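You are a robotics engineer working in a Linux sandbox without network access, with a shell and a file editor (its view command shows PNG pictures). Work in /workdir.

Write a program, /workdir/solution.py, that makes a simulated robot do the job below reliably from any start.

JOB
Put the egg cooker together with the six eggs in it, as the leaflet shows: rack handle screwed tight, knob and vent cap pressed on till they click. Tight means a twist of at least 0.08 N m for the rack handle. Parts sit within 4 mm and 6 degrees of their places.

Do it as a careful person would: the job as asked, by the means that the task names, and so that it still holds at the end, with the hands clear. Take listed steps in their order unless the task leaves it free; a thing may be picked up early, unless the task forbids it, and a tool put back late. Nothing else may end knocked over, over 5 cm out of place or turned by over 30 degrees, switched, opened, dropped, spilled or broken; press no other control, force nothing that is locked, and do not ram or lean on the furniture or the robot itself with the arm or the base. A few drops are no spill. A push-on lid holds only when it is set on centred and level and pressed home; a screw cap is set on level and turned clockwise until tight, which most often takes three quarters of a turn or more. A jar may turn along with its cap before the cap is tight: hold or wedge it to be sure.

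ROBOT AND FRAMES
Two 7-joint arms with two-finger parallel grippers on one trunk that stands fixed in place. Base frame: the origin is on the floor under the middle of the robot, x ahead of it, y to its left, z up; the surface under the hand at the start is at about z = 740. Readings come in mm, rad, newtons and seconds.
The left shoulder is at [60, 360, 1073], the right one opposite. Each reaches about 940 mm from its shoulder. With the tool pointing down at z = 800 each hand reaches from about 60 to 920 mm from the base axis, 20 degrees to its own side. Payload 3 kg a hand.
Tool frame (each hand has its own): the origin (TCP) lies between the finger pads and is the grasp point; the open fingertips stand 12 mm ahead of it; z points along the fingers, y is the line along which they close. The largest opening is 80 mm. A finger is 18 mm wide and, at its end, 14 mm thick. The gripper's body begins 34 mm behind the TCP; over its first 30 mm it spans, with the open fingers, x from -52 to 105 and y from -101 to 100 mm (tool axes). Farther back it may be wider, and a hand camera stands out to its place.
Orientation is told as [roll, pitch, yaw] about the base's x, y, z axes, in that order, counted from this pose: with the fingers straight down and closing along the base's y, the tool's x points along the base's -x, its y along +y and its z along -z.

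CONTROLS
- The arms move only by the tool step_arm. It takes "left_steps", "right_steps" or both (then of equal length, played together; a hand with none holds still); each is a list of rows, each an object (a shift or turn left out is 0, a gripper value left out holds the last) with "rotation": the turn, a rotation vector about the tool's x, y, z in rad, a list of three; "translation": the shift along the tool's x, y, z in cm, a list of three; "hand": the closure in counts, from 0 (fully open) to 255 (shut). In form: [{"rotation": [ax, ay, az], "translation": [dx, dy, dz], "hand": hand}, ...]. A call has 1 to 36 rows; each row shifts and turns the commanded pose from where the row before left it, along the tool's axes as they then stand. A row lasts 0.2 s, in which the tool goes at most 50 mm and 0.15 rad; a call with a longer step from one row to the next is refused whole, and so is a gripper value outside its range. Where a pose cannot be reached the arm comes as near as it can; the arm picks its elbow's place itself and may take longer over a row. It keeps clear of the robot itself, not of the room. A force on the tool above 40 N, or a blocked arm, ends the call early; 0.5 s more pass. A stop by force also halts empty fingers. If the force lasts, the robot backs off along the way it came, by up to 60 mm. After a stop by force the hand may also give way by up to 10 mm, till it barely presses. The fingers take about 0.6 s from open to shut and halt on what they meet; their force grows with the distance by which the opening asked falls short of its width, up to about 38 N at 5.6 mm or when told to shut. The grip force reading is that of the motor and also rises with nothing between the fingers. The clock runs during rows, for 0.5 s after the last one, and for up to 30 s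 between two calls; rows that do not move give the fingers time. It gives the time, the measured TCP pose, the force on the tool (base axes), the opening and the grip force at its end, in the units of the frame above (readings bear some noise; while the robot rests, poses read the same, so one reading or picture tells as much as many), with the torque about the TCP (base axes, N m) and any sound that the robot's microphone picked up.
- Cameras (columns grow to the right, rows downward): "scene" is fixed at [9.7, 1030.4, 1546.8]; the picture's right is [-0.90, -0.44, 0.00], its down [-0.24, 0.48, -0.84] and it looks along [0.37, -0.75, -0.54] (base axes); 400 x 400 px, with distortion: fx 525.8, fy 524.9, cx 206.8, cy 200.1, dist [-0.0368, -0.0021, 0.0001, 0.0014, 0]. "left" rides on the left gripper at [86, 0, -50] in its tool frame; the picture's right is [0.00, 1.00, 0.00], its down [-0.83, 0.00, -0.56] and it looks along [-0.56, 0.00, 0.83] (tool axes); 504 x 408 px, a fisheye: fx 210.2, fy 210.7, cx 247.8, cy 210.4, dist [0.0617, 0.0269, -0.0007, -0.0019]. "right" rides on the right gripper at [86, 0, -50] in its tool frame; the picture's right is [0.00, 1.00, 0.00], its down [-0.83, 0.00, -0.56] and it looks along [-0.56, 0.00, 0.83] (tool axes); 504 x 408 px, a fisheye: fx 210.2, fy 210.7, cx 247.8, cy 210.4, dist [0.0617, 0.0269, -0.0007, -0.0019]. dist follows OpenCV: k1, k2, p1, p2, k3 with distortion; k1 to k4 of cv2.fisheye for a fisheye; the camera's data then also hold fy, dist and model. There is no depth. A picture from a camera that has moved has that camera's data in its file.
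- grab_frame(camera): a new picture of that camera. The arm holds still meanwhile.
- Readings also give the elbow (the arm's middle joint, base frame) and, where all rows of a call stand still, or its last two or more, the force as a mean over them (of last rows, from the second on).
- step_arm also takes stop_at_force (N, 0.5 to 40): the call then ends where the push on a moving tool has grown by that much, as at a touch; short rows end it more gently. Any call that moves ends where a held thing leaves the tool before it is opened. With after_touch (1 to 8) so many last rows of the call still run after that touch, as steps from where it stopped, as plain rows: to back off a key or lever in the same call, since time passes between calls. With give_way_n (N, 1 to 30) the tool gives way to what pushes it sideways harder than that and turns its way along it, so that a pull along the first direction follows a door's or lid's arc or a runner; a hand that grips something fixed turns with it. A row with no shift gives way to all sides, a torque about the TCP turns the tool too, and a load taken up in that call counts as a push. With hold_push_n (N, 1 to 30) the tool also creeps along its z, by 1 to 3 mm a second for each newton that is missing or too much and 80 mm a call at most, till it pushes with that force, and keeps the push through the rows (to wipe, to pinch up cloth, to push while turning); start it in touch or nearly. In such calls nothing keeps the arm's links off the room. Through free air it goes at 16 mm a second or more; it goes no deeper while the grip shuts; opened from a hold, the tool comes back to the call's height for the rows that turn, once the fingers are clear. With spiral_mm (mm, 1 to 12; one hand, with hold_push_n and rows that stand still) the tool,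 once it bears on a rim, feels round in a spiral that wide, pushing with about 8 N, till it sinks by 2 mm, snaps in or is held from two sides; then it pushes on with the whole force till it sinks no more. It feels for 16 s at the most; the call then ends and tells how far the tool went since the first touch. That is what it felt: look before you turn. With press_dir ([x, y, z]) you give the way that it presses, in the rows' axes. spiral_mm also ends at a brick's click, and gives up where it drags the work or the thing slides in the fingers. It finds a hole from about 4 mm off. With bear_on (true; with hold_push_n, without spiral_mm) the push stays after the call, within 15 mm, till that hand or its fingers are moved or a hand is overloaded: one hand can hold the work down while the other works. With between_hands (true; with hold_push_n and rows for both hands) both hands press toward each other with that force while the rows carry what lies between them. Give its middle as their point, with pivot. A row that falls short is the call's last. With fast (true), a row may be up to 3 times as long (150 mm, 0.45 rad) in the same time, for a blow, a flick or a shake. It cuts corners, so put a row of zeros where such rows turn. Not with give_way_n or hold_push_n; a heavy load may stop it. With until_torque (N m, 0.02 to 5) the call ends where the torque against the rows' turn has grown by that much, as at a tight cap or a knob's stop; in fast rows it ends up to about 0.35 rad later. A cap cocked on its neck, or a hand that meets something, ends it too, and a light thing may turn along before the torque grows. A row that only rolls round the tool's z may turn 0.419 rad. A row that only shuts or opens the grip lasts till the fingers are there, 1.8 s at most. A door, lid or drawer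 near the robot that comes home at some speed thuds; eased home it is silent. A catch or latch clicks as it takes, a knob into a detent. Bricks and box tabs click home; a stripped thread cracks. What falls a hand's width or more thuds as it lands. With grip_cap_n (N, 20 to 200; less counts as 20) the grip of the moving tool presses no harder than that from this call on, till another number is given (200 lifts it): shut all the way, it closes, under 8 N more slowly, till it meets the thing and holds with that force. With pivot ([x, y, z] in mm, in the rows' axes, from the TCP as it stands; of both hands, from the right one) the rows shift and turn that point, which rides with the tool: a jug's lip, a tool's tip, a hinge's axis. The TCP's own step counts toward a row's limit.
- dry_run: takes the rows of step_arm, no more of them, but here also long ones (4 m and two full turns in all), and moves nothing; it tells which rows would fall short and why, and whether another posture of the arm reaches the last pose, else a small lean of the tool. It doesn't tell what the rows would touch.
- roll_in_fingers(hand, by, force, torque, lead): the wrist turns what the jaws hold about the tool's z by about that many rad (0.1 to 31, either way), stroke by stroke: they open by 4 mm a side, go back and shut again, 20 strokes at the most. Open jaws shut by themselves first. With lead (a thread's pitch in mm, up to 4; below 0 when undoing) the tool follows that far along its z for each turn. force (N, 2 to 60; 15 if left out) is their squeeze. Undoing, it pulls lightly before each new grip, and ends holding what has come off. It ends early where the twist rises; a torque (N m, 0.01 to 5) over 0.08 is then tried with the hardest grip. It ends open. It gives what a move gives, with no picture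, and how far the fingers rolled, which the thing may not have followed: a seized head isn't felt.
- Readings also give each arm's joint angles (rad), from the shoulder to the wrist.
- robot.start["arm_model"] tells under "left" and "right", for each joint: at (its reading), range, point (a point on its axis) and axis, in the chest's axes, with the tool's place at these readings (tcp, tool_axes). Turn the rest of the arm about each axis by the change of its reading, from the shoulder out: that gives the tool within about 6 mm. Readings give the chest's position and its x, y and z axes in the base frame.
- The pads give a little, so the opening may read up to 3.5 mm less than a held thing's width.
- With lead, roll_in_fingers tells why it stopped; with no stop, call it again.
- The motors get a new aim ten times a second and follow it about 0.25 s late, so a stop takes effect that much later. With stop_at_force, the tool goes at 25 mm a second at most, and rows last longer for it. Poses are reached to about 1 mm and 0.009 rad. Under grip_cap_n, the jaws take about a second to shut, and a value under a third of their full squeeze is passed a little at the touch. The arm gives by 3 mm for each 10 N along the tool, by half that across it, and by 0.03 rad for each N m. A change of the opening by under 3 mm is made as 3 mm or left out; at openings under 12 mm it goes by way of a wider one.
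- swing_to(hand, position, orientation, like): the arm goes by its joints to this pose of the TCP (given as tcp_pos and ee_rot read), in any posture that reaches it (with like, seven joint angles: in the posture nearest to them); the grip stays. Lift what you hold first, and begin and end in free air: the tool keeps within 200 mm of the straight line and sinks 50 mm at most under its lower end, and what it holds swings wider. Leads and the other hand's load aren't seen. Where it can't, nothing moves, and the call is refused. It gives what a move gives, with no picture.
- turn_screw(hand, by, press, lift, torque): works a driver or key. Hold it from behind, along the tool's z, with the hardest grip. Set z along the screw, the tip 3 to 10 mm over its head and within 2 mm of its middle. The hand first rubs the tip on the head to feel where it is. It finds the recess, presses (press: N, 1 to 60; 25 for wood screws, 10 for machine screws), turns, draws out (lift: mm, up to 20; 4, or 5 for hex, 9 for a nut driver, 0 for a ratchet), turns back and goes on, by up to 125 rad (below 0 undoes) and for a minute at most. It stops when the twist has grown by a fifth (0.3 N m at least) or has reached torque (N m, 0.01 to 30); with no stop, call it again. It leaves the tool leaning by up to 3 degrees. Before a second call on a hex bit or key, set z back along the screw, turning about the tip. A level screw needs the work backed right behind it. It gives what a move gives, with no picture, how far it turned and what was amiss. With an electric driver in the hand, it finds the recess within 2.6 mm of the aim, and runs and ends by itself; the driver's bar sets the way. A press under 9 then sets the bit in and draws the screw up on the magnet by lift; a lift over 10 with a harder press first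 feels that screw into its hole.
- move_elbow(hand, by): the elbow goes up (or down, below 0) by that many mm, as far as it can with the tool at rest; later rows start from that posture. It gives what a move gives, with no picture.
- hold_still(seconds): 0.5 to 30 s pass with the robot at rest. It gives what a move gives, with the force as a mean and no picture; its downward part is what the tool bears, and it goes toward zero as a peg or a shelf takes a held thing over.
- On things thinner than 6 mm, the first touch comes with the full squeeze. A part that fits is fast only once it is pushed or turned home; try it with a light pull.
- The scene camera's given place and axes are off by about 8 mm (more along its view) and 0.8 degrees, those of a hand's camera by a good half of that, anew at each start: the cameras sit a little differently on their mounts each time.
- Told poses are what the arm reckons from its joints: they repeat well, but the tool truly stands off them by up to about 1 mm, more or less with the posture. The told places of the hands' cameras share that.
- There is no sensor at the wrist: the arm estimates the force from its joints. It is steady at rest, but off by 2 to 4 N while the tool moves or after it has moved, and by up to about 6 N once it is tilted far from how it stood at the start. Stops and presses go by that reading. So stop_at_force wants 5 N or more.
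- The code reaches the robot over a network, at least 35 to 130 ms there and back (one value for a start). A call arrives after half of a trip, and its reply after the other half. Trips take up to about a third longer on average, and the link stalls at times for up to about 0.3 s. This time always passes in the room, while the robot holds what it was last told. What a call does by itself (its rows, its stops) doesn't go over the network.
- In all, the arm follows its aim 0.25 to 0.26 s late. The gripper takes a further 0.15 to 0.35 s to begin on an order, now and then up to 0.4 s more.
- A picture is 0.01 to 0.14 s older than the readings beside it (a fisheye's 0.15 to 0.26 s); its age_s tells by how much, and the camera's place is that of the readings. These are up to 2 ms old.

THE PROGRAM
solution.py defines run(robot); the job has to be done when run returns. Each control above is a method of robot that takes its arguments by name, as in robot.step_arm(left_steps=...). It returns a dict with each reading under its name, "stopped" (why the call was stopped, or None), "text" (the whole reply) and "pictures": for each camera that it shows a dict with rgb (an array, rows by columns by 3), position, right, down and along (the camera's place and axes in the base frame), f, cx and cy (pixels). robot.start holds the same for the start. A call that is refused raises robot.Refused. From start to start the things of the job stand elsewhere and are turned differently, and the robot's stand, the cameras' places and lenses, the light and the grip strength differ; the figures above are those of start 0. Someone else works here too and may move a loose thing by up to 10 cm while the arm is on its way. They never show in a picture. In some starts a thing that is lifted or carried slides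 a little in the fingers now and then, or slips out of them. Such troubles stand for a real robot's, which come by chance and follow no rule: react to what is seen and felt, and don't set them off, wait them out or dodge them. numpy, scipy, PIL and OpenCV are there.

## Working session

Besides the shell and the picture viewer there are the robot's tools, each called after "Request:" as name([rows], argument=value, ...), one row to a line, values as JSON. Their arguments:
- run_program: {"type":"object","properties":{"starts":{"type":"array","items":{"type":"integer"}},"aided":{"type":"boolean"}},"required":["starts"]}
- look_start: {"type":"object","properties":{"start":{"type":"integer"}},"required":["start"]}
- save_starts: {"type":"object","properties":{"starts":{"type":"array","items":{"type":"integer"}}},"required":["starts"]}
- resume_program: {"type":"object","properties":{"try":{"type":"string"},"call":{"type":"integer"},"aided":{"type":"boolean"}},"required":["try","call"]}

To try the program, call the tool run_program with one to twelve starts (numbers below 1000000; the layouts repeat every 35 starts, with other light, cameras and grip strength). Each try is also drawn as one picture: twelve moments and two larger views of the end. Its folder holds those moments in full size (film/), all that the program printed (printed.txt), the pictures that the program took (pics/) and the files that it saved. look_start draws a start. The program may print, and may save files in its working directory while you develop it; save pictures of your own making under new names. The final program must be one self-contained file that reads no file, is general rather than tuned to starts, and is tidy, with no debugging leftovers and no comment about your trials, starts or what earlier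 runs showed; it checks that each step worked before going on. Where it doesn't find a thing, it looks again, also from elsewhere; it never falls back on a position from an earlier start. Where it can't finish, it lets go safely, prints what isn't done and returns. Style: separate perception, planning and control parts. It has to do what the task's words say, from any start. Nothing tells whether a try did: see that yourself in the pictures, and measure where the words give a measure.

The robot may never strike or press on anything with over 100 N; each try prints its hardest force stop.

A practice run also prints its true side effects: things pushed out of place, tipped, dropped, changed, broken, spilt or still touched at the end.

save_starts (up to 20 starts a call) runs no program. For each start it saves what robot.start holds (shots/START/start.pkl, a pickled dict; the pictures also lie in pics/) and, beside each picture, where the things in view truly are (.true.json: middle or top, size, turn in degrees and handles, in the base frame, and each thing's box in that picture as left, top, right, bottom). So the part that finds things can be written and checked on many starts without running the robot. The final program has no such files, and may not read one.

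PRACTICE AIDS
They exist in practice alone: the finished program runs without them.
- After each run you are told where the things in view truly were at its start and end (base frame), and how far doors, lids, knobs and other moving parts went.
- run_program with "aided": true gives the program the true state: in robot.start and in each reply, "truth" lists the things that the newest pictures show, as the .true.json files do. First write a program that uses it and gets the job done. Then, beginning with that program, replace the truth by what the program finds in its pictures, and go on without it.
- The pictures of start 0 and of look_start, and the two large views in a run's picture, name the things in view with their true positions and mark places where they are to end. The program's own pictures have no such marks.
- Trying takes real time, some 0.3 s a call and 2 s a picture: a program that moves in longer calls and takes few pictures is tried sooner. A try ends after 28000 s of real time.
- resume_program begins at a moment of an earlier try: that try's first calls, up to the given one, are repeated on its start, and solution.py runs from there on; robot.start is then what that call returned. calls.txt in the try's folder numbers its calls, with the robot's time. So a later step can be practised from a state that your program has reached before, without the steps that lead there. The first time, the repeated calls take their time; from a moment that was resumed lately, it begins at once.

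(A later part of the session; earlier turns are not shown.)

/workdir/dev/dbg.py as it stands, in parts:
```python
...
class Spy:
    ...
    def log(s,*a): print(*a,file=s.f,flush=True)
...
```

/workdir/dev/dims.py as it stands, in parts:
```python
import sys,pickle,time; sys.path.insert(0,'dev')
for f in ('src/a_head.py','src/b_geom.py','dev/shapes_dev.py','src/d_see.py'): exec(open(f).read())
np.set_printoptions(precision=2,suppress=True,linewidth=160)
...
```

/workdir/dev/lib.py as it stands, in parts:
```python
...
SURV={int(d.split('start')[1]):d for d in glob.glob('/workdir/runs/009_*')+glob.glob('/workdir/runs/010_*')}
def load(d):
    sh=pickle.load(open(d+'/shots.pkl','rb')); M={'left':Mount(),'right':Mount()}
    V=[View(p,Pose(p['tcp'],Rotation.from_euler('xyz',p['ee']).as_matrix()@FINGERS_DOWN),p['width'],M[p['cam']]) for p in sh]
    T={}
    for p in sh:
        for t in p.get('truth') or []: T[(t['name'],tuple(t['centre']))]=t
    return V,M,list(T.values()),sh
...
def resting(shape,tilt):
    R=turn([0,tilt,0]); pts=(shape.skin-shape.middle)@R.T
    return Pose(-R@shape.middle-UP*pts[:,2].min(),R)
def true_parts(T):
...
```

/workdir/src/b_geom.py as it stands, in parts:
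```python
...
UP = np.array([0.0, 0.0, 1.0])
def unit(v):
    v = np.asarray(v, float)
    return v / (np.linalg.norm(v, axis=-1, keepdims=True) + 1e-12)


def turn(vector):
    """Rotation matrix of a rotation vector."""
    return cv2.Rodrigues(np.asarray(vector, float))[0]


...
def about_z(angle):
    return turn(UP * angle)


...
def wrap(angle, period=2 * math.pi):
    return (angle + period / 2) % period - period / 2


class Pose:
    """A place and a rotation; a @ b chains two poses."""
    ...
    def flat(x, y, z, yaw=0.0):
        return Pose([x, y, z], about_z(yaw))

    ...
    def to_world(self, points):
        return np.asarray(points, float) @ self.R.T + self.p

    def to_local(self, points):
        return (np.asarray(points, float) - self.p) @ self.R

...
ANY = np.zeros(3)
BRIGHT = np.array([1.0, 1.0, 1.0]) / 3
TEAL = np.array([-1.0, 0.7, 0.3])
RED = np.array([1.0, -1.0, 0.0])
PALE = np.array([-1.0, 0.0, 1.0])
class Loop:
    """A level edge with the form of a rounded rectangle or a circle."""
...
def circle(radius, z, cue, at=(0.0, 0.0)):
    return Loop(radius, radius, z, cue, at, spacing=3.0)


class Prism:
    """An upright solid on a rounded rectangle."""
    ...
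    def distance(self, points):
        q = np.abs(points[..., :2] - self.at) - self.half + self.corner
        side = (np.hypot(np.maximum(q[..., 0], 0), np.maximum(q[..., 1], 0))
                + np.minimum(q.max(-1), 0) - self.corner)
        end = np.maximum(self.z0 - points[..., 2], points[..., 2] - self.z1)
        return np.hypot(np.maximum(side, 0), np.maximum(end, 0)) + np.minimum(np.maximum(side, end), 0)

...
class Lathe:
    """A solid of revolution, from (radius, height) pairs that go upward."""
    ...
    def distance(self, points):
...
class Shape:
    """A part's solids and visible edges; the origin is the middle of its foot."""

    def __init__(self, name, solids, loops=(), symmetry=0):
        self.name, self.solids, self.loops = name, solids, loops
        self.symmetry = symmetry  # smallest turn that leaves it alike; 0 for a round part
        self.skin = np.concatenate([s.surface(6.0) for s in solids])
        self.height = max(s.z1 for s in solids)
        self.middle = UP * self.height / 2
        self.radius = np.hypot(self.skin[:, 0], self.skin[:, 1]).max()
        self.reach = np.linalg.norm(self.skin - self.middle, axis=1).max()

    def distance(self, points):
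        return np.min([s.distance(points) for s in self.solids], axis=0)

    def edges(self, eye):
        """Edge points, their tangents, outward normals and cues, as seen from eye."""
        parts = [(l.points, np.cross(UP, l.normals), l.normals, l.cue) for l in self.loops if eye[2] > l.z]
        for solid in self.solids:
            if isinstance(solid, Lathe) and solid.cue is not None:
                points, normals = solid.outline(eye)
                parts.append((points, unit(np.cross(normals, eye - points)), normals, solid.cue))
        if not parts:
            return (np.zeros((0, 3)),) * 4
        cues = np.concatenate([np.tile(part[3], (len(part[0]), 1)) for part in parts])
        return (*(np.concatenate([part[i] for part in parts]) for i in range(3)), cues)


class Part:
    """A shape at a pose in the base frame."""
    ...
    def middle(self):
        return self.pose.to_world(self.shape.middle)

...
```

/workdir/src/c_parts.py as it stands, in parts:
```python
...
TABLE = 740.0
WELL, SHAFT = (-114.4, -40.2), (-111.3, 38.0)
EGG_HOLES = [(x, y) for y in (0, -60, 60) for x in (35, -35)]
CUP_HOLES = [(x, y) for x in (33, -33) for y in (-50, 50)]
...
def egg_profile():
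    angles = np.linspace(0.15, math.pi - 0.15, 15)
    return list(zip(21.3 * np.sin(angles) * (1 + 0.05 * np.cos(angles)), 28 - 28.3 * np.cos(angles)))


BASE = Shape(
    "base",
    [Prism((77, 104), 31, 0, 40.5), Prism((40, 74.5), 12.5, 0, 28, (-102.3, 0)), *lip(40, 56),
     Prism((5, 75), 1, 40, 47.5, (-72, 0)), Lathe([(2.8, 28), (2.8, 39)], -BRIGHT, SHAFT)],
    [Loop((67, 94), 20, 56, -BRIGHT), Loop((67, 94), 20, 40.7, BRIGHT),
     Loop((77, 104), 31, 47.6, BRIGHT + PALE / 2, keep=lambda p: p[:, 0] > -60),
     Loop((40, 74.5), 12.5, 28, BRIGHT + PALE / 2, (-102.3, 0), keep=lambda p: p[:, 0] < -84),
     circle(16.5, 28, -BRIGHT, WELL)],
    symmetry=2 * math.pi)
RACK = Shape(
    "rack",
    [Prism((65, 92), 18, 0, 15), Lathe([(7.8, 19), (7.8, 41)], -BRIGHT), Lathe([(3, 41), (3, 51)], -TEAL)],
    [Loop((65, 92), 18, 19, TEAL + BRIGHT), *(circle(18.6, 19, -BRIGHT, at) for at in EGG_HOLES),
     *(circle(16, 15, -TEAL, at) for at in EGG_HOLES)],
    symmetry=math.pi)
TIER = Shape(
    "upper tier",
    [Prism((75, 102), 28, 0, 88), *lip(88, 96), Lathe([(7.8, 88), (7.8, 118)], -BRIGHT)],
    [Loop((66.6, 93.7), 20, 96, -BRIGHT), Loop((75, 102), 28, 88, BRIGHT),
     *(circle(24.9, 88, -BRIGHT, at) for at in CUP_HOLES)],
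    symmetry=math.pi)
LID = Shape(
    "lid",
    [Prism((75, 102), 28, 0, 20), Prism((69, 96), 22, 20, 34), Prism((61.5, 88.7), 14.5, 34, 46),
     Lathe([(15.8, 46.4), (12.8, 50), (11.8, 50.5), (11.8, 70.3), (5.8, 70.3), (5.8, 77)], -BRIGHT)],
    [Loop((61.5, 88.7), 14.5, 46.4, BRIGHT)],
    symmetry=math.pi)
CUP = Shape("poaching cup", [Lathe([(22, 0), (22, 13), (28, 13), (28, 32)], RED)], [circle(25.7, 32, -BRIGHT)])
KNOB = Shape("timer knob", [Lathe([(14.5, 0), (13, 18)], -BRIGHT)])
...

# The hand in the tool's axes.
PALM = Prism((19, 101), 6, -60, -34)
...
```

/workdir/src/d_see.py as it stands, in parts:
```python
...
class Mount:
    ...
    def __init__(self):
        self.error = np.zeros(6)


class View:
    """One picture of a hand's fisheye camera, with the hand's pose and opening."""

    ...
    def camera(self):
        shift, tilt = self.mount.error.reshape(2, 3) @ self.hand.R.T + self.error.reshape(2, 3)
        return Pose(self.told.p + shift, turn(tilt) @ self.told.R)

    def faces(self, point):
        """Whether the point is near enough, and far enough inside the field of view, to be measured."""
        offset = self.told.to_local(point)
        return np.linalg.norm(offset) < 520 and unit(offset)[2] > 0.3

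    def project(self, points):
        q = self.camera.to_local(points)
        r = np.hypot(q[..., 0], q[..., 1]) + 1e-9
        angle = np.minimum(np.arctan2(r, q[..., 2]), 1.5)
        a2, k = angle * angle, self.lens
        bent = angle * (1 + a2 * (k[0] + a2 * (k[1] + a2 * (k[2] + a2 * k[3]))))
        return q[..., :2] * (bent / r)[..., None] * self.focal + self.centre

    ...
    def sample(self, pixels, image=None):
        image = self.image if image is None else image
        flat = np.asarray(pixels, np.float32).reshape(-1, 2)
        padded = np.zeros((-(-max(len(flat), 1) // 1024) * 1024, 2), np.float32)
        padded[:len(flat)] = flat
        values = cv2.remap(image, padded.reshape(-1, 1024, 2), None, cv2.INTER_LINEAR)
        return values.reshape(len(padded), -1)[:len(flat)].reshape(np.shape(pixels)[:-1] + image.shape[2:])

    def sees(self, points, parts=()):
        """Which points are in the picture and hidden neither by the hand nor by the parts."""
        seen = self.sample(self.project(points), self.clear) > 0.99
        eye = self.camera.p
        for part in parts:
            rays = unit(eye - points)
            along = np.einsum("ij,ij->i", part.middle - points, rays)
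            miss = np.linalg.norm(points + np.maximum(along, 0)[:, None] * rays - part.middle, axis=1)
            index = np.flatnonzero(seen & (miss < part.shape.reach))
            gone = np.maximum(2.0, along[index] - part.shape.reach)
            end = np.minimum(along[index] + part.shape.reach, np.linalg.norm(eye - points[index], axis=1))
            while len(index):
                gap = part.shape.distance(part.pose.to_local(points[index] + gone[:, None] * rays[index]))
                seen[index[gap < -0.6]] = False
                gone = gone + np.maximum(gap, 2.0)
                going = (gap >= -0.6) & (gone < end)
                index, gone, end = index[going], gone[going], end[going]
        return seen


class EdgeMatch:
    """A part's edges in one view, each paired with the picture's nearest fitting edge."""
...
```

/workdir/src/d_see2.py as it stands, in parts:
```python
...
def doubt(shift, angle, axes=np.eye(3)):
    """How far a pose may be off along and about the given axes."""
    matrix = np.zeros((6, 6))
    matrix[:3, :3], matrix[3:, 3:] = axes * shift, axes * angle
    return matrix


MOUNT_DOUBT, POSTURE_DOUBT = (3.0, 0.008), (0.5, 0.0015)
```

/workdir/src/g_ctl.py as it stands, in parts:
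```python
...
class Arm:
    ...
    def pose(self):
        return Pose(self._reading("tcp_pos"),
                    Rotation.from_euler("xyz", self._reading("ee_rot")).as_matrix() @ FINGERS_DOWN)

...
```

View /workdir/v/a.png

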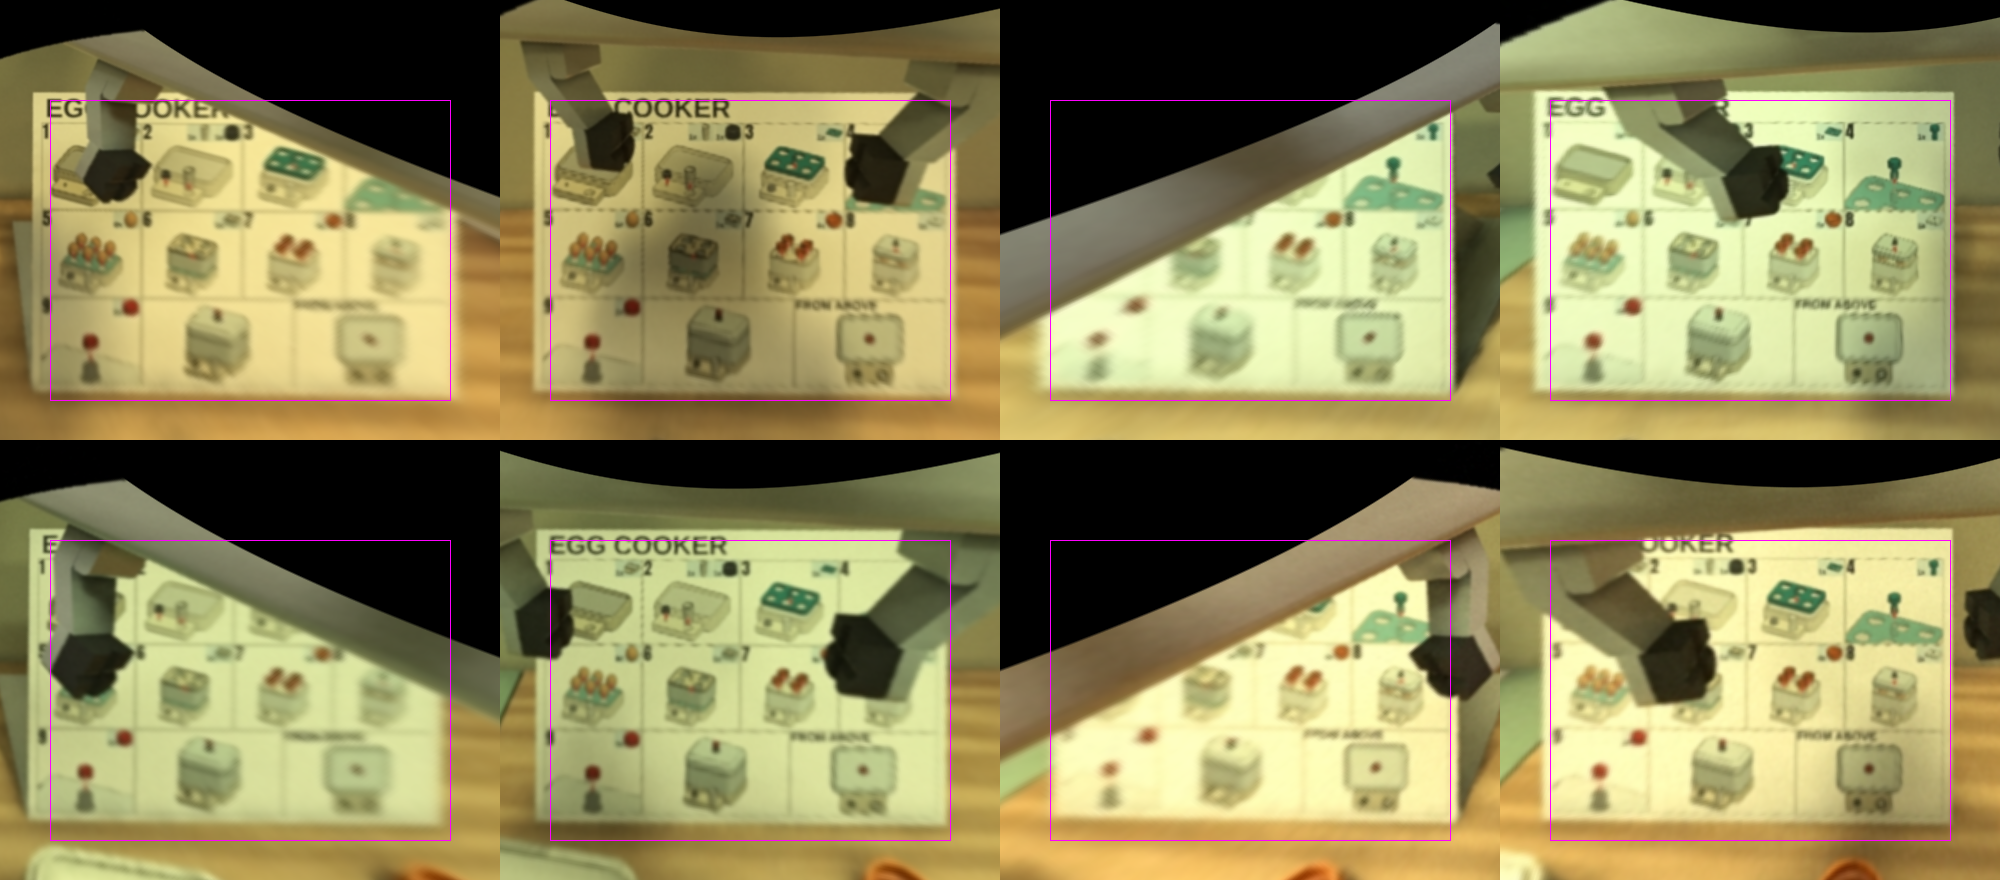

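```bash
cd /workdir; python3 - <<'E'
s=open('src/b_geom.py').read()
s=s.replace('''    """A part's solids and visible edges; the origin is the middle of its foot."""

    def __init__(self, name, solids, loops=(), symmetry=0):
        self.name, self.solids, self.loops = name, solids, loops
        self.symmetry = symmetry  # smallest turn that leaves it alike; 0 for a round part
''','''    """A part's solids, visible edges and colour; the origin is the middle of its foot."""

    def __init__(self, name, solids, loops=(), tint=(0, 0, 0), symmetry=0, tilts=(0,)):
        self.name, self.solids, self.loops = name, solids, loops
        self.tint = np.array(tint)  # its colour against the table top's, as View.tints counts it
        self.symmetry = symmetry  # smallest turn that leaves it alike; 0 for a round part
        self.tilts = np.radians(tilts)  # tilts of its axis at which it can rest on the table
''')
s=s.replace('''    def edges(self, eye):
        """Edge points''','''    def resting(self, tilt):
        """Its pose at that tilt, counted from the point of the table under its middle."""
        R = turn([0, tilt, 0])
        return Pose(-R @ self.middle - UP * ((self.skin - self.middle) @ R[2]).min(), R)

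    def edges(self, eye):
        """Edge points''')
open('src/b_geom.py','w').write(s)
s=open('src/c_parts.py').read()
s=s.replace("""     circle(16.5, 28, -BRIGHT, WELL)],
    symmetry""","""     circle(16.5, 28, -BRIGHT, WELL)],
    tint=(-0.15, 0.27, 0.3), symmetry""")
s=s.replace("""for at in EGG_HOLES)],
    symmetry""","""for at in EGG_HOLES)],
    tint=(-0.65, 0.27, -0.17), symmetry""")
s=s.replace("""for at in CUP_HOLES)],
    symmetry""","""for at in CUP_HOLES)],
    tint=(-0.14, 0.2, 0.15), symmetry""")
s=s.replace("""46.4, BRIGHT)],
    symmetry""","""46.4, BRIGHT), Loop((75, 102), 28, 18, PALE / 2 + TEAL / 2)],
    tint=(-0.2, 0.27, 0.05), symmetry""")
a=s.index('CUP = Shape'); b=s.index('# The hand in')
s=s[:a]+'''CUP = Shape("poaching cup", [Lathe([(22, 0), (22, 13), (28, 13), (28, 32)], RED)], [circle(25.7, 32, -BRIGHT)],
            tint=(0.33, -0.26, -0.46))
KNOB = Shape("timer knob", [Lathe([(14.5, 0), (13, 18)], -BRIGHT)], tint=(-0.17, 0.3, -0.8))
CAP = Shape("vent cap", [Lathe([(11.7, 0), (11.7, 11.9), (9.8, 14)], RED)], tint=(0.65, 0.3, -0.4))
BEAKER = Shape("water beaker", [Lathe([(12.6, 0), (17, 66)], ANY)],
               [circle(14.6, 66, -BRIGHT), circle(17.2, 66, BRIGHT)], tint=(-0.1, 0.18, -0.25))
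EGG = Shape("egg", [Lathe(egg_profile(), ANY)], tint=(0.01, -0.02, -0.09), tilts=(0, 87))
HANDLE = Shape("rack handle", [Lathe([(8.1, 0), (6.2, 30.8), (13.7, 30.8), (13.7, 42), (11.6, 44)], TEAL)],
               tint=(-0.52, 0.2, -0.25), tilts=(0, 78.5))
LEAFLET = Shape("leaflet", [Prism((153, 210), 1, 0, 2)],
                [Loop((148.5, 210), 1, 2, BRIGHT + PALE, (-4.5, 0), keep=lambda p: p[:, 0] > 0, spacing=8)],
                tint=(-0.14, 0.22, 0.15), symmetry=2 * math.pi, tilts=(60,))

'''+s[b:]
open('src/c_parts.py','w').write(s)
s=open('src/d_see.py').read()
s=s.replace("""        self.error = np.zeros(6)


class View""","""        self.error = np.zeros(6)
        self.table_tint = None  # the table top's colour, as this camera renders it


class View""")
s=s.replace('''    def sees(self''','''    def tints(self, points):
        """Logarithms of red over green, blue over green and brightness, against the table top's."""
        logs = np.log(self.sample(self.project(points)) + 12)
        return logs @ np.array([[1, 0, 1 / 3], [-1, -1, 1 / 3], [0, 1, 1 / 3]], np.float32) - self.mount.table_tint

    def sees(self''')
s=s.replace("self.table_tint = None ","self.table_tint = np.zeros(3, np.float32) ")
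open('src/d_see.py','w').write(s)
s=open('src/d_see2.py').read()
s=s.replace("MOUNT_DOUBT, POSTURE_DOUBT = (3.0, 0.008)","MOUNT_DOUBT, POSTURE_DOUBT = (5.0, 0.007)")
open('src/d_see2.py','w').write(s)
E
cat > src/d_see3.py <<'E'


def learn_table_tint(views):
    """Takes the commonest yellowish colour of the work area as the table top's."""
    grid = np.mgrid[400:800:8, -450:350:8, TABLE:TABLE + 1].reshape(3, -1).T
    tints = np.concatenate([view.tints(grid[view.sees(grid)]) for view in views])
    mode = np.median(tints[tints[:, 1] < np.median(tints[:, 1])], axis=0)
    for _ in range(10):
        mode = np.average(tints, 0, np.exp(-0.5 * np.sum(((tints - mode) / (0.04, 0.07, 0.3)) ** 2, 1)))
    views[0].mount.table_tint += mode


def likeness(tints, shape):
    """How well colours suit a shape, from 0 to 1."""
    spread = np.array([0.08, 0.1, 0.35]) + 0.3 * np.abs(shape.tint)
    return np.exp(-0.5 * np.sum(((tints - shape.tint) / spread) ** 2, -1))


def support(views, part, others):
    """How well the pictures bear out that the part is at its pose, from 0 to 1."""
    matched = expected = 0
    tints = []
    for view in views:
        if view.faces(part.middle):
            match = EdgeMatch(view, part, others, 2)
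            if match.count:
                matched, expected = matched + match.weights(1.5).sum(), expected + match.share.sum()
                skin = part.pose.to_world(part.shape.skin[::1 + len(part.shape.skin) // 300])
                tints.append(view.tints(skin[view.sees(skin, [part, *others])]))
    if expected < 4 or not sum(map(len, tints)):
        return 0.0
    return matched / expected * likeness(np.median(np.concatenate(tints), axis=0), part.shape) ** 0.5


class TopView:
    """Pictures laid over each other as if seen from straight above, for finding parts on the table."""

    def __init__(self, views, low, high, cell, blur=1.0):
        self.views, self.cell, self.blur = views, cell, blur
        self.xy = np.dstack(np.mgrid[low[0]:high[0]:cell, low[1]:high[1]:cell])
        self._levels, self._edge_maps = {}, {}

    def level(self, z):
        """Each view's weight and tints for the cells of a level plane."""
        if z not in self._levels:
            points = np.dstack([self.xy, np.full(self.xy.shape[:2], TABLE + z)])
            weights, tints = [], []
            for view in self.views:
                clear = cv2.erode(view.sample(view.project(points), view.clear), np.ones((5, 5)))
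                weights.append((clear > 0.99) * unit(view.camera.p - points)[..., 2].astype(np.float32) ** 8)
                tints.append(view.tints(points))
            self._levels[z] = np.array(weights) / (np.sum(weights, 0) + 0.01), np.array(tints)
        return self._levels[z]

    def edge_maps(self, z, cue):
        """Two maps of the edges at a height: their direction, or its double if the cue has no sign."""
        if (z, *cue) not in self._edge_maps:
            total = 0
            to_logs = np.array([[2, -1, -1], [-1, -1, 2], [3, 3, 3]], np.float32) / 3
            for weight, tints in zip(*self.level(z)):
                logs = cv2.GaussianBlur(tints @ to_logs, (0, 0), self.blur)
                dx, dy = np.gradient(logs @ cue.astype(np.float32) if cue.any() else logs, axis=(0, 1))
                if cue.any():
                    maps = np.array([dx, dy]) / (np.hypot(dx, dy) + 0.04 / self.blur)
                else:
                    xx, xy, yy = (np.sum(a * b, -1) for a, b in ((dx, dx), (dx, dy), (dy, dy)))
                    maps = np.array([xx - yy, 2 * xy]) / (xx + yy + (0.04 / self.blur) ** 2)
                total = total + weight * maps
            self._edge_maps[(z, *cue)] = total
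        return self._edge_maps[(z, *cue)]

    def _gather(self, image, offsets, factors):
        """For each cell, the sum of the image's values at the offsets from it, times the factors."""
        cells = np.round(offsets[:, :2] / self.cell).astype(int)
        size = np.abs(cells).max()
        kernel = np.zeros((2 * size + 1,) * 2, np.float32)
        np.add.at(kernel, tuple((cells + size).T), factors)
        return cv2.filter2D(image, -1, kernel, borderType=cv2.BORDER_CONSTANT)

    def places(self, shape, tilt, count, others=()):
        """The likeliest poses for a shape that rests at that tilt, clear of the others."""
        rest = shape.resting(tilt)
        points, _, normals, cues = shape.edges(rest.to_local(UP * 3000))
        points, normals = rest.to_world(points), normals @ rest.R.T
        skin = rest.to_world(shape.skin)

        def in_sight(places):
            above = places[:, None] + UP * np.arange(3.0, 2 * shape.reach, 3)[:, None]
            return shape.distance(rest.to_local(above)).min(1) > -0.6

        kept = in_sight(points)
        points, normals, cues = points[kept], unit(normals[kept] * (1, 1, 0)), cues[kept]
        skin = skin[::1 + len(skin) // 400]
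        skin = skin[in_sight(skin)]
        step = 10 * math.ceil(shape.reach / 120) ** 2
        groups = np.column_stack([np.round(points[:, 2] / step) * step, cues])
        weights, tints = self.level(round(np.median(skin[:, 2]) / step) * step)
        colour = np.sum(weights * likeness(tints, shape), 0).astype(np.float32)
        sweep = shape.symmetry or (2 * math.pi if math.sin(tilt) > 0.1 else 0)
        yaws = np.linspace(0, sweep, 1 + round(sweep * shape.reach / (2.5 * self.cell * self.blur)), endpoint=False)
        scores = []
        for yaw in yaws:
            R = about_z(yaw)
            angles = np.arctan2(normals[:, 1], normals[:, 0]) + yaw
            edges = 0
            for group in np.unique(groups, axis=0):
                mine = (groups == group).all(1)
                angle = angles[mine] * (1 if group[1:].any() else 2)
                for image, factors in zip(self.edge_maps(group[0], group[1:]), (np.cos(angle), np.sin(angle))):
                    edges = edges + self._gather(image, points[mine] @ R.T, factors / len(points))
            scores.append(np.maximum(edges, 0) * self._gather(colour, skin @ R.T, 1 / len(skin)))
        score, yaw = np.max(scores, 0), yaws[np.argmax(scores, 0)]
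        middles = np.dstack([self.xy, np.full(score.shape, TABLE + rest.to_world(shape.middle)[2])])
        peaks = (score == ndimage.maximum_filter(score, round(24 / self.cell))) & (score > 0.01)
        for other in others:
            peaks[peaks] = other.distance(middles[peaks]) > 4
        order = np.argsort(-score[peaks])[:count]
        return [(s, Pose.flat(*xy, TABLE, angle) @ rest) for s, xy, angle in zip(score[peaks][order], self.xy[peaks][order], yaw[peaks][order])]
E
cat > dev/t.py <<'E'
exec(open('/workdir/dev/lib.py').read())
for s in sorted(SURV)[int(sys.argv[1])::2]:
    V,M,T,sh=load(SURV[s]); P=true_parts(T); t=time.time()
    learn_table_tint(V[:5]); learn_table_tint(V[5:])
    top=TopView(V,(200,-560),(1100,520),5,1.0); o=[]
    for S in (RACK,BASE,TIER,LID,CUP):
        c=top.places(S,0,6 if S is CUP else 2)
        tr=[p for p in P if p.shape is S]
        o.append(S.name[:4]+' '+' '.join('%.2f@%d'%(sc,min(np.linalg.norm(p.p[:2]-q.pose.p[:2]) for q in tr))+('/%d'%np.degrees(wrap(p.yaw-tr[0].pose.yaw,S.symmetry)) if S.symmetry else '') for sc,p in c))
    print(s,'%.0fs'%(time.time()-t),M['left'].table_tint,' | '.join(o),flush=True)
E
export OMP_NUM_THREADS=1; python3 dev/t.py 0 > /tmp/a & python3 dev/t.py 1 > /tmp/b; wait; cat /tmp/a /tmp/b
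```

```text
0 3s [ 0.14 -0.58  4.92] rack 0.12@31/0 0.12@30/0 | base 0.05@466/177 0.05@423/-80 | uppe 0.09@419/87 0.09@193/-66 | lid 0.10@452/-9 0.09@553/-9 | poac 0.03@44 0.03@41 0.02@56 0.02@45 0.02@54 0.02@60
2 3s [ 0.13 -0.56  5.19] rack 0.09@34/0 0.09@35/0 | base 0.05@357/-106 0.05@420/-8 | uppe 0.10@523/2 0.09@42/-88 | lid 0.10@77/-2 0.08@585/82 | poac 0.05@55 0.04@54 0.04@48 0.03@50 0.03@56 0.03@45
4 3s [ 0.16 -0.57  5.08] rack 0.10@30/-1 0.10@27/-1 | base 0.06@466/41 0.05@426/139 | uppe 0.10@315/9 0.08@40/83 | lid 0.08@635/77 0.08@720/-1 | poac 0.05@49 0.04@53 0.04@51 0.03@44 0.03@50 0.03@46
6 3s [ 0.14 -0.54  5.02] rack 0.11@31/0 0.10@28/0 | base 0.05@256/-98 0.05@351/-90 | uppe 0.09@34/2 0.08@529/-76 | lid 0.11@84/-2 0.11@557/-2 | poac 0.05@46 0.04@55 0.04@50 0.03@54 0.03@54 0.02@58
8 3s [ 0.16 -0.57  5.05] rack 0.10@32/-1 0.09@30/-1 | base 0.05@325/0 0.05@363/0 | uppe 0.10@46/86 0.08@30/80 | lid 0.09@615/-76 0.09@587/24 | poac 0.07@47 0.06@52 0.02@45 0.02@57 0.02@43 0.02@489
10 3s [ 0.15 -0.57  5.02] rack 0.12@31/0 0.12@28/0 | base 0.05@472/40 0.05@467/4 | uppe 0.09@465/-65 0.09@392/-81 | lid 0.09@65/4 0.08@610/89 | poac 0.05@46 0.03@56 0.03@51 0.03@50 0.03@44 0.02@50
12 3s [ 0.06 -0.55  4.96] rack 0.08@5/86 0.08@31/-3 | base 0.05@328/-106 0.05@300/177 | uppe 0.09@55/-88 0.09@32/-3 | lid 0.11@609/9 0.10@604/9 | poac 0.03@57 0.03@50 0.03@50 0.03@50 0.02@54 0.02@41
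14 3s [ 0.19 -0.57  4.92] rack 0.12@33/0 0.12@31/0 | base 0.06@370/177 0.06@424/4 | uppe 0.10@508/-13 0.09@34/-8 | lid 0.10@89/-2 0.10@596/88 | poac 0.05@49 0.05@48 0.03@55 0.02@54 0.02@53 0.02@45
1 3s [ 0.25 -0.61  4.91] rack 0.11@28/-2 0.11@29/-2 | base 0.05@378/4 0.05@420/-124 | uppe 0.10@452/22 0.09@384/22 | lid 0.09@644/-87 0.08@631/-87 | poac 0.05@46 0.04@48 0.03@47 0.03@49 0.03@47 0.03@48
3 3s [ 0.08 -0.51  5.02] rack 0.12@30/-2 0.12@33/-2 | base 0.06@293/-85 0.05@326/-89 | uppe 0.09@268/9 0.09@516/14 | lid 0.11@75/-2 0.10@602/76 | poac 0.04@52 0.04@48 0.04@44 0.04@48 0.04@42 0.03@49
5 3s [ 0.05 -0.54  5.01] rack 0.08@28/-2 0.08@32/-2 | base 0.05@437/0 0.05@372/177 | uppe 0.08@479/-80 0.07@293/-86 | lid 0.12@82/-7 0.08@162/88 | poac 0.04@53 0.03@49 0.03@45 0.03@51 0.03@54 0.03@53
7 3s [ 0.15 -0.59  4.88] rack 0.08@29/0 0.08@34/0 | base 0.05@357/93 0.05@330/-177 | uppe 0.10@44/1 0.09@44/-89 | lid 0.12@671/-6 0.10@673/-6 | poac 0.05@42 0.04@44 0.04@49 0.03@46 0.03@44 0.03@44
9 3s [ 0.12 -0.55  5.02] rack 0.13@35/-3 0.11@34/-3 | base 0.05@334/-177 0.05@358/-97 | uppe 0.09@526/-71 0.08@107/18 | lid 0.10@574/-2 0.10@603/-7 | poac 0.05@47 0.04@52 0.04@43 0.03@47 0.03@47 0.02@56
11 3s [ 0.12 -0.54  5.11] rack 0.09@30/-1 0.09@28/-1 | base 0.05@279/177 0.05@320/-106 | uppe 0.09@43/11 0.08@518/11 | lid 0.10@82/-2 0.09@617/88 | poac 0.04@54 0.04@55 0.03@57 0.02@48 0.02@50 0.02@49
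13 3s [ 0.16 -0.57  5.1 ] rack 0.10@30/1 0.10@30/1 | base 0.05@371/97 0.05@335/-102 | uppe 0.07@36/87 0.06@258/82 | lid 0.09@558/-1 0.09@579/4 | poac 0.05@44 0.04@47 0.04@48 0.03@52 0.03@44 0.03@50
19 3s [ 0.15 -0.57  4.91] rack 0.10@29/-2 0.10@27/-2 | base 0.05@461/-111 0.05@453/0 | uppe 0.08@30/-88 0.08@36/2 | lid 0.08@579/59 0.08@452/-47 | poac 0.03@51 0.03@43 0.02@49 0.02@51 0.02@47 0.02@54
```

```bash
cd /workdir; sed -i 's|maps = np.array(\[dx, dy\]) / (np.hypot|maps = -np.array([dx, dy]) / (np.hypot|' src/d_see3.py; export OMP_NUM_THREADS=1; python3 dev/t.py 0 > /tmp/a & python3 dev/t.py 1 > /tmp/b; wait; cat /tmp/a /tmp/b | cut -d']' -f2
```

```text
 rack 0.39@2/0 0.21@57/0 | base 0.16@0/0 0.09@381/177 | uppe 0.24@2/-2 0.12@65/2 | lid 0.41@5/-3 0.16@313/-9 | poac 0.30@4 0.30@4 0.24@2 0.24@3 0.02@179 0.02@263
 rack 0.37@2/0 0.19@53/0 | base 0.16@1/0 0.10@429/178 | uppe 0.21@3/2 0.10@102/2 | lid 0.37@3/-2 0.13@306/-2 | poac 0.33@6 0.29@6 0.28@4 0.26@5 0.03@140 0.03@117
 rack 0.37@1/-1 0.18@54/-1 | base 0.17@1/1 0.09@427/179 | uppe 0.24@0/-1 0.11@65/-1 | lid 0.41@2/-1 0.17@341/-6 | poac 0.27@2 0.27@4 0.26@1 0.25@1 0.03@284 0.02@350
 rack 0.32@3/0 0.19@52/0 | base 0.17@3/-1 0.08@33/-107 | uppe 0.20@3/2 0.09@66/-2 | lid 0.36@4/-2 0.15@308/9 | poac 0.30@3 0.25@2 0.23@5 0.20@3 0.03@36 0.02@205
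 rack 0.32@3/-1 0.17@58/-1 | base 0.16@3/0 0.09@358/-176 | uppe 0.24@6/1 0.13@76/1 | lid 0.35@4/2 0.17@319/2 | poac 0.24@2 0.23@4 0.23@5 0.23@7 0.02@37 0.02@193
 rack 0.39@1/0 0.22@56/0 | base 0.18@1/0 0.12@407/177 | uppe 0.21@3/-2 0.11@68/-2 | lid 0.38@2/-1 0.17@295/-1 | poac 0.29@4 0.28@3 0.27@1 0.26@2 0.02@254 0.02@254
 rack 0.28@5/-3 0.16@56/-3 | base 0.17@5/0 0.10@272/177 | uppe 0.24@3/2 0.11@67/-3 | lid 0.38@2/-2 0.14@319/-81 | poac 0.30@2 0.26@5 0.23@6 0.23@3 0.02@316 0.02@275
 rack 0.39@2/0 0.20@36/-89 | base 0.18@1/0 0.10@419/173 | uppe 0.24@1/-3 0.11@94/-3 | lid 0.40@3/-2 0.17@285/-2 | poac 0.29@4 0.26@2 0.26@2 0.23@3 0.02@37 0.02@287
 rack 0.42@2/-2 0.22@54/-2 | base 0.16@4/0 0.10@34/93 | uppe 0.24@5/1 0.11@285/17 | lid 0.37@1/-2 0.19@356/-87 | poac 0.26@1 0.26@2 0.26@3 0.24@3 0.02@279 0.02@304
 rack 0.36@2/-2 0.21@58/-2 | base 0.18@2/0 0.10@355/176 | uppe 0.23@1/-1 0.11@67/-1 | lid 0.39@4/-2 0.16@284/-2 | poac 0.27@1 0.25@5 0.24@4 0.23@2 0.02@39 0.02@42
 rack 0.34@1/-2 0.18@60/-2 | base 0.17@1/0 0.10@399/-177 | uppe 0.18@4/-1 0.09@110/-6 | lid 0.40@4/-2 0.15@38/88 | poac 0.31@1 0.30@4 0.26@4 0.22@5 0.05@40 0.02@312
 rack 0.25@3/0 0.12@36/-89 | base 0.16@5/0 0.09@38/-102 | uppe 0.29@9/1 0.14@68/1 | lid 0.34@5/0 0.16@357/83 | poac 0.25@11 0.25@6 0.23@11 0.21@10 0.07@34 0.02@280
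 rack 0.38@2/-3 0.21@57/3 | base 0.18@1/0 0.09@38/-102 | uppe 0.26@4/3 0.10@74/-2 | lid 0.32@10/-2 0.17@326/-2 | poac 0.27@5 0.27@3 0.25@11 0.25@1 0.03@40 0.02@223
 rack 0.37@1/-1 0.18@56/-1 | base 0.16@5/0 0.09@36/-102 | uppe 0.27@3/0 0.11@72/0 | lid 0.37@3/-2 0.16@283/-2 | poac 0.29@3 0.28@1 0.24@7 0.23@6 0.02@38 0.02@297
 rack 0.34@5/1 0.20@60/1 | base 0.17@4/0 0.09@408/-177 | uppe 0.21@1/2 0.11@67/2 | lid 0.37@4/-1 0.15@44/-1 | poac 0.32@2 0.29@1 0.29@7 0.25@3 0.02@280 0.02@182
 rack 0.31@4/-2 0.18@55/-2 | base 0.17@0/0 0.10@34/88 | uppe 0.24@5/2 0.11@100/2 | lid 0.38@1/-2 0.16@317/-30 | poac 0.32@2 0.32@5 0.24@4 0.24@6 0.02@223 0.01@222
```

```bash
cd /workdir; cat > dev/t.py <<'E'
exec(open('/workdir/dev/lib.py').read())
res={}
for s in sorted(SURV)[int(sys.argv[1])::2]:
    V,M,T,sh=load(SURV[s]); t=time.time()
    learn_table_tint(V[:5]); learn_table_tint(V[5:])
    top=TopView(V,(200,-560),(1100,520),5,1.0); P=[]
    for S,n in ((RACK,1),(BASE,1),(TIER,1),(LID,1),(CUP,4)): P+=[Part(S,p) for _,p in top.places(S,0,n,P)]
    fit(V,P,[doubt([8,8,0],[0,0,.08]) for p in P],spans=(10,8,6,4,3,2),calibrate=True)
    o=['big '+' '.join('%.2f'%support(V,p,P) for p in P[:8])]
    top=TopView(V,(200,-560),(1100,520),5,1.0)
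    c=top.places(LEAFLET,LEAFLET.tilts[0],2); o.append('leaf '+' '.join('%.2f'%x[0] for x in c))
    p=Part(LEAFLET,c[0][1]); fit(V,[p],[doubt([8,8,0],[0,0,.05])],P,(8,5,3)); P.append(p); o[-1]+=' s%.2f %s %d'%(support(V,p,P),p.pose.to_world([153,0,0]).round(),np.degrees(p.pose.yaw))
    top=TopView(V,(200,-560),(1000,520),2.5,1.0)
    for S,n in ((BEAKER,1),(HANDLE,1),(KNOB,1),(CAP,1),(EGG,6)):
        C=[]
        for tilt in S.tilts:
            for sc,pose in top.places(S,tilt,n+2,P):
                p=Part(S,pose); near=[v for v in V if unit(v.camera.p-p.middle)[2]>.7]
                fit(near,[p],[doubt([4,4,2.5*(S is EGG)],[0,0,.3])],P,(4,3,2)); C.append((support(near,p,P),sc,p))
        C.sort(key=lambda c:-c[0]); k=0; o.append('\n   '+S.name)
        for su,sc,p in C:
            dup=any(np.linalg.norm(q.middle-p.middle)<25 for q in P)
            if k<n and not dup: P.append(p); k+=1; o[-1]+=' *%.2f/%.2f%s'%(su,sc,'L' if p.pose.tilt>.1 else '')
            elif dup and su>.3 and p.pose.tilt>.1 or dup and S is HANDLE and su>.2: o[-1]+=' (%.2f)'%su
            elif not dup and k==n: o[-1]+=' !%.2f/%.2f'%(su,sc); k+=1
    err=[(t_['name'],round(min(np.linalg.norm(p.middle[:2]-t_['centre'][:2]) for p in P),1)) for t_ in T if 'base' not in t_['name']]
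    print(s,'%.0fs'%(time.time()-t),' | '.join(o).replace('\n   ',''),[e for e in err if e[1]>2.5],flush=True)
    res[s]=([(p.shape.name,p.pose.p,p.pose.R) for p in P],{c:m.error for c,m in M.items()},[v.error for v in V])
pickle.dump(res,open('/tmp/res%s.pkl'%sys.argv[1],'wb'))
E
export OMP_NUM_THREADS=1; python3 dev/t.py 0 > /tmp/a & python3 dev/t.py 1 > /tmp/b; wait; cat /tmp/a /tmp/b
```

```text
0 18s big 0.69 0.72 0.70 0.50 0.57 0.58 0.55 0.54 | leaf 0.30 0.21 s0.78 [796.  28. 740.] 179 | water beaker *0.66/0.24 !0.20/0.13 | rack handle *0.65/0.29L !0.17/0.19 | timer knob *0.54/0.35 !0.13/0.17 | vent cap *0.55/0.28 !0.16/0.10 | egg *0.85/0.42 *0.82/0.42 *0.76/0.40 *0.63/0.34 *0.62/0.28 (0.62) *0.58/0.32 (0.46) (0.42) (0.42) (0.42) !0.41/0.28 (0.36) [('fresh egg', np.float64(2.9))]
2 19s big 0.65 0.64 0.62 0.43 0.60 0.46 0.55 0.48 | leaf 0.16 0.16 s0.16 [610. -41. 740.] 7 | water beaker *0.43/0.21 !0.22/0.12 | rack handle *0.73/0.33L (0.31) !0.25/0.14 | timer knob *0.43/0.29 !0.16/0.23 | vent cap *0.46/0.19 !0.27/0.28 | egg *0.80/0.43 *0.69/0.34 *0.67/0.36 *0.65/0.31 *0.57/0.30 (0.42) (0.35) *0.27/0.32L !0.27/0.27 [('fresh egg', np.float64(140.3))]
4 16s big 0.68 0.71 0.63 0.52 0.52 0.60 0.51 0.52 | leaf 0.21 0.21 s0.84 [836. -99. 740.] -175 | water beaker *0.52/0.27 !0.27/0.08 | rack handle *0.73/0.32L (0.27) !0.21/0.17 | timer knob *0.45/0.31 !0.18/0.21 | vent cap *0.49/0.21 !0.17/0.14 | egg *0.79/0.39 *0.78/0.36 *0.76/0.40 *0.74/0.31 *0.72/0.32 *0.72/0.43 (0.53) (0.51) (0.51) (0.51) !0.27/0.25 []
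6 16s big 0.71 0.74 0.64 0.54 0.63 0.63 0.59 0.61 | leaf 0.20 0.19 s0.18 [ 439. -125.  740.] 179 | water beaker *0.68/0.25 !0.23/0.09 | rack handle *0.68/0.29L (0.31) !0.15/0.17 | timer knob *0.52/0.30 !0.13/0.18 | vent cap *0.51/0.24 !0.36/0.31 | egg *0.75/0.42 *0.74/0.38 *0.71/0.27 *0.70/0.30 *0.65/0.39 *0.63/0.39 (0.50) (0.50) (0.42) (0.39) !0.39/0.25 []
8 15s big 0.74 0.77 0.71 0.57 0.64 0.64 0.61 0.67 | leaf 0.20 0.19 s0.15 [439. -97. 740.] 179 | water beaker *0.73/0.21 !0.24/0.08 | rack handle *0.75/0.43 !0.18/0.17 | timer knob *0.50/0.28 !0.13/0.17 | vent cap *0.52/0.25 !0.35/0.31 | egg *0.82/0.39 *0.78/0.43 *0.78/0.42 *0.74/0.39 *0.71/0.35 *0.66/0.41 (0.56) (0.52) (0.48) (0.48) !0.35/0.25 []
10 15s big 0.69 0.75 0.65 0.51 0.58 0.61 0.57 0.56 | leaf 0.18 0.17 s0.81 [852. -82. 740.] -178 | water beaker *0.64/0.18 !0.19/0.08 | rack handle *0.82/0.48 !0.18/0.21 | timer knob *0.56/0.35 !0.18/0.22 | vent cap *0.51/0.24 !0.16/0.11 | egg *0.78/0.38 *0.77/0.42 *0.76/0.39 *0.73/0.35 *0.61/0.26 (0.56) (0.52) (0.50) *0.49/0.42 (0.40) !0.35/0.25 [('fresh egg', np.float64(4.9)), ('fresh egg', np.float64(2.6))]
12 16s big 0.72 0.74 0.70 0.51 0.58 0.60 0.58 0.53 | leaf 0.18 0.17 s0.82 [846.   0. 740.] 178 | water beaker *0.65/0.21 !0.19/0.09 | rack handle *0.77/0.49 !0.14/0.17 | timer knob *0.52/0.33 !0.17/0.21 | vent cap *0.54/0.26 !0.28/0.31 | egg *0.79/0.37 *0.77/0.42 *0.75/0.40 *0.74/0.38 *0.72/0.37 *0.51/0.33L (0.43) !0.30/0.26 []
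14 16s big 0.72 0.74 0.68 0.53 0.64 0.61 0.63 0.60 | leaf 0.22 0.19 s0.84 [ 828. -112.  740.] 177 | water beaker *0.72/0.20 !0.15/0.10 | rack handle *0.75/0.32L !0.20/0.15 | timer knob *0.52/0.29 !0.24/0.22 | vent cap *0.51/0.23 !0.36/0.30 | egg *0.82/0.39 *0.80/0.42 *0.78/0.41 *0.66/0.29 (0.54) *0.53/0.36 (0.49) *0.49/0.30 (0.49) (0.38) !0.36/0.26 (0.33) [('fresh egg', np.float64(4.0)), ('fresh egg', np.float64(7.4))]
1 17s big 0.72 0.73 0.75 0.55 0.61 0.55 0.60 0.58 | leaf 0.43 0.27 s0.83 [729.  77. 740.] 179 | water beaker *0.49/0.21 !0.17/0.12 | rack handle *0.77/0.47 !0.26/0.19 | timer knob *0.60/0.38 !0.00/0.24 | vent cap *0.33/0.31 !0.32/0.30 | egg *0.80/0.39 *0.77/0.33 *0.75/0.35 *0.75/0.42 *0.67/0.30 *0.64/0.39 (0.52) (0.49) (0.37) !0.36/0.26 [('fresh egg', np.float64(2.6))]
3 18s big 0.73 0.74 0.78 0.54 0.62 0.62 0.64 0.63 | leaf 0.21 0.20 s0.26 [ 388. -125.  740.] 179 | water beaker *0.70/0.20 !0.30/0.07 | rack handle *0.74/0.31L (0.30) !0.09/0.15 | timer knob *0.48/0.31 !0.14/0.18 | vent cap *0.53/0.25 !0.34/0.33 | egg *0.81/0.38 *0.80/0.38 *0.79/0.38 *0.73/0.37 *0.72/0.37 *0.71/0.36 (0.62) (0.56) (0.53) (0.45) !0.35/0.28 (0.32) [('fresh egg', np.float64(2.7))]
5 17s big 0.72 0.72 0.69 0.48 0.61 0.61 0.63 0.62 | leaf 0.20 0.19 s0.25 [ 388. -183.  740.] 179 | water beaker *0.65/0.20 !0.11/0.14 | rack handle *0.80/0.36L (0.34) (0.31) !0.19/0.13 | timer knob *0.47/0.32 !0.17/0.17 | vent cap *0.52/0.24 !0.21/0.12 | egg *0.85/0.36 *0.80/0.38 *0.79/0.38 *0.78/0.42 *0.77/0.31 *0.70/0.34 (0.53) (0.51) (0.50) (0.35) !0.34/0.28 [('poaching cup', np.float64(2.8))]
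7 16s big 0.67 0.73 0.71 0.51 0.51 0.50 0.60 0.56 | leaf 0.21 0.19 s0.26 [ 388. -100.  740.] 179 | water beaker *0.61/0.24 !0.20/0.07 | rack handle *0.70/0.31L !0.18/0.15 | timer knob *0.61/0.37 !0.17/0.19 | vent cap *0.48/0.21 !0.31/0.29 | egg *0.79/0.41 *0.78/0.38 *0.77/0.37 *0.76/0.41 *0.76/0.39 *0.67/0.37 (0.54) (0.46) (0.42) !0.35/0.26 []
9 15s big 0.71 0.76 0.68 0.52 0.60 0.61 0.64 0.56 | leaf 0.20 0.19 s0.00 [ 921. -109.  740.] -2 | water beaker *0.64/0.22 !0.23/0.11 | rack handle *0.76/0.31L (0.30) (0.27) !0.16/0.16 | timer knob *0.44/0.30 !0.18/0.18 | vent cap *0.51/0.25 !0.37/0.32 | egg *0.73/0.40 *0.72/0.41 *0.70/0.40 *0.68/0.39 *0.64/0.38 *0.59/0.40 (0.46) (0.41) (0.40) !0.40/0.25 (0.35) [('poaching cup', np.float64(3.7)), ('cooker lid', np.float64(3.2))]
11 16s big 0.72 0.73 0.75 0.52 0.59 0.71 0.62 0.62 | leaf 0.19 0.19 s0.22 [389. -96. 740.] 179 | water beaker *0.58/0.24 !0.16/0.12 | rack handle *0.80/0.44 !0.20/0.16 | timer knob *0.51/0.34 !0.15/0.19 | vent cap *0.51/0.22 !0.31/0.30 | egg *0.74/0.40 *0.74/0.38 *0.73/0.32 *0.70/0.41 *0.67/0.35 (0.42) (0.41) *0.37/0.26L !0.33/0.25 [('fresh egg', np.float64(81.9)), ('poaching cup', np.float64(3.0)), ('poaching cup', np.float64(2.6))]
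13 16s big 0.70 0.71 0.67 0.47 0.58 0.56 0.57 0.59 | leaf 0.22 0.19 s0.21 [545. 278. 740.] -90 | water beaker *0.60/0.24 !0.30/0.07 | rack handle *0.76/0.37L (0.31) !0.15/0.14 | timer knob *0.41/0.29 !0.15/0.18 | vent cap *0.47/0.22 !0.17/0.13 | egg *0.81/0.30 *0.79/0.37 *0.79/0.39 *0.69/0.27 *0.68/0.36 *0.55/0.23 (0.52) (0.51) (0.48) !0.38/0.24 []
19 17s big 0.72 0.73 0.76 0.51 0.65 0.62 0.58 0.56 | leaf 0.28 0.26 s0.83 [799. -13. 740.] 177 | water beaker *0.61/0.25 !0.21/0.10 | rack handle *0.73/0.25L !0.24/0.16 | timer knob *0.53/0.35 !0.11/0.20 | vent cap *0.57/0.27 !0.31/0.31 | egg *0.82/0.40 *0.78/0.43 *0.76/0.34 *0.73/0.43 *0.72/0.36 *0.58/0.43 (0.54) (0.53) (0.40) !0.35/0.26 [('fresh egg', np.float64(2.8)), ('fresh egg', np.float64(2.7)), ('fresh egg', np.float64(3.0)), ('fresh egg', np.float64(2.9)), ('cooker lid', np.float64(2.6))]
```

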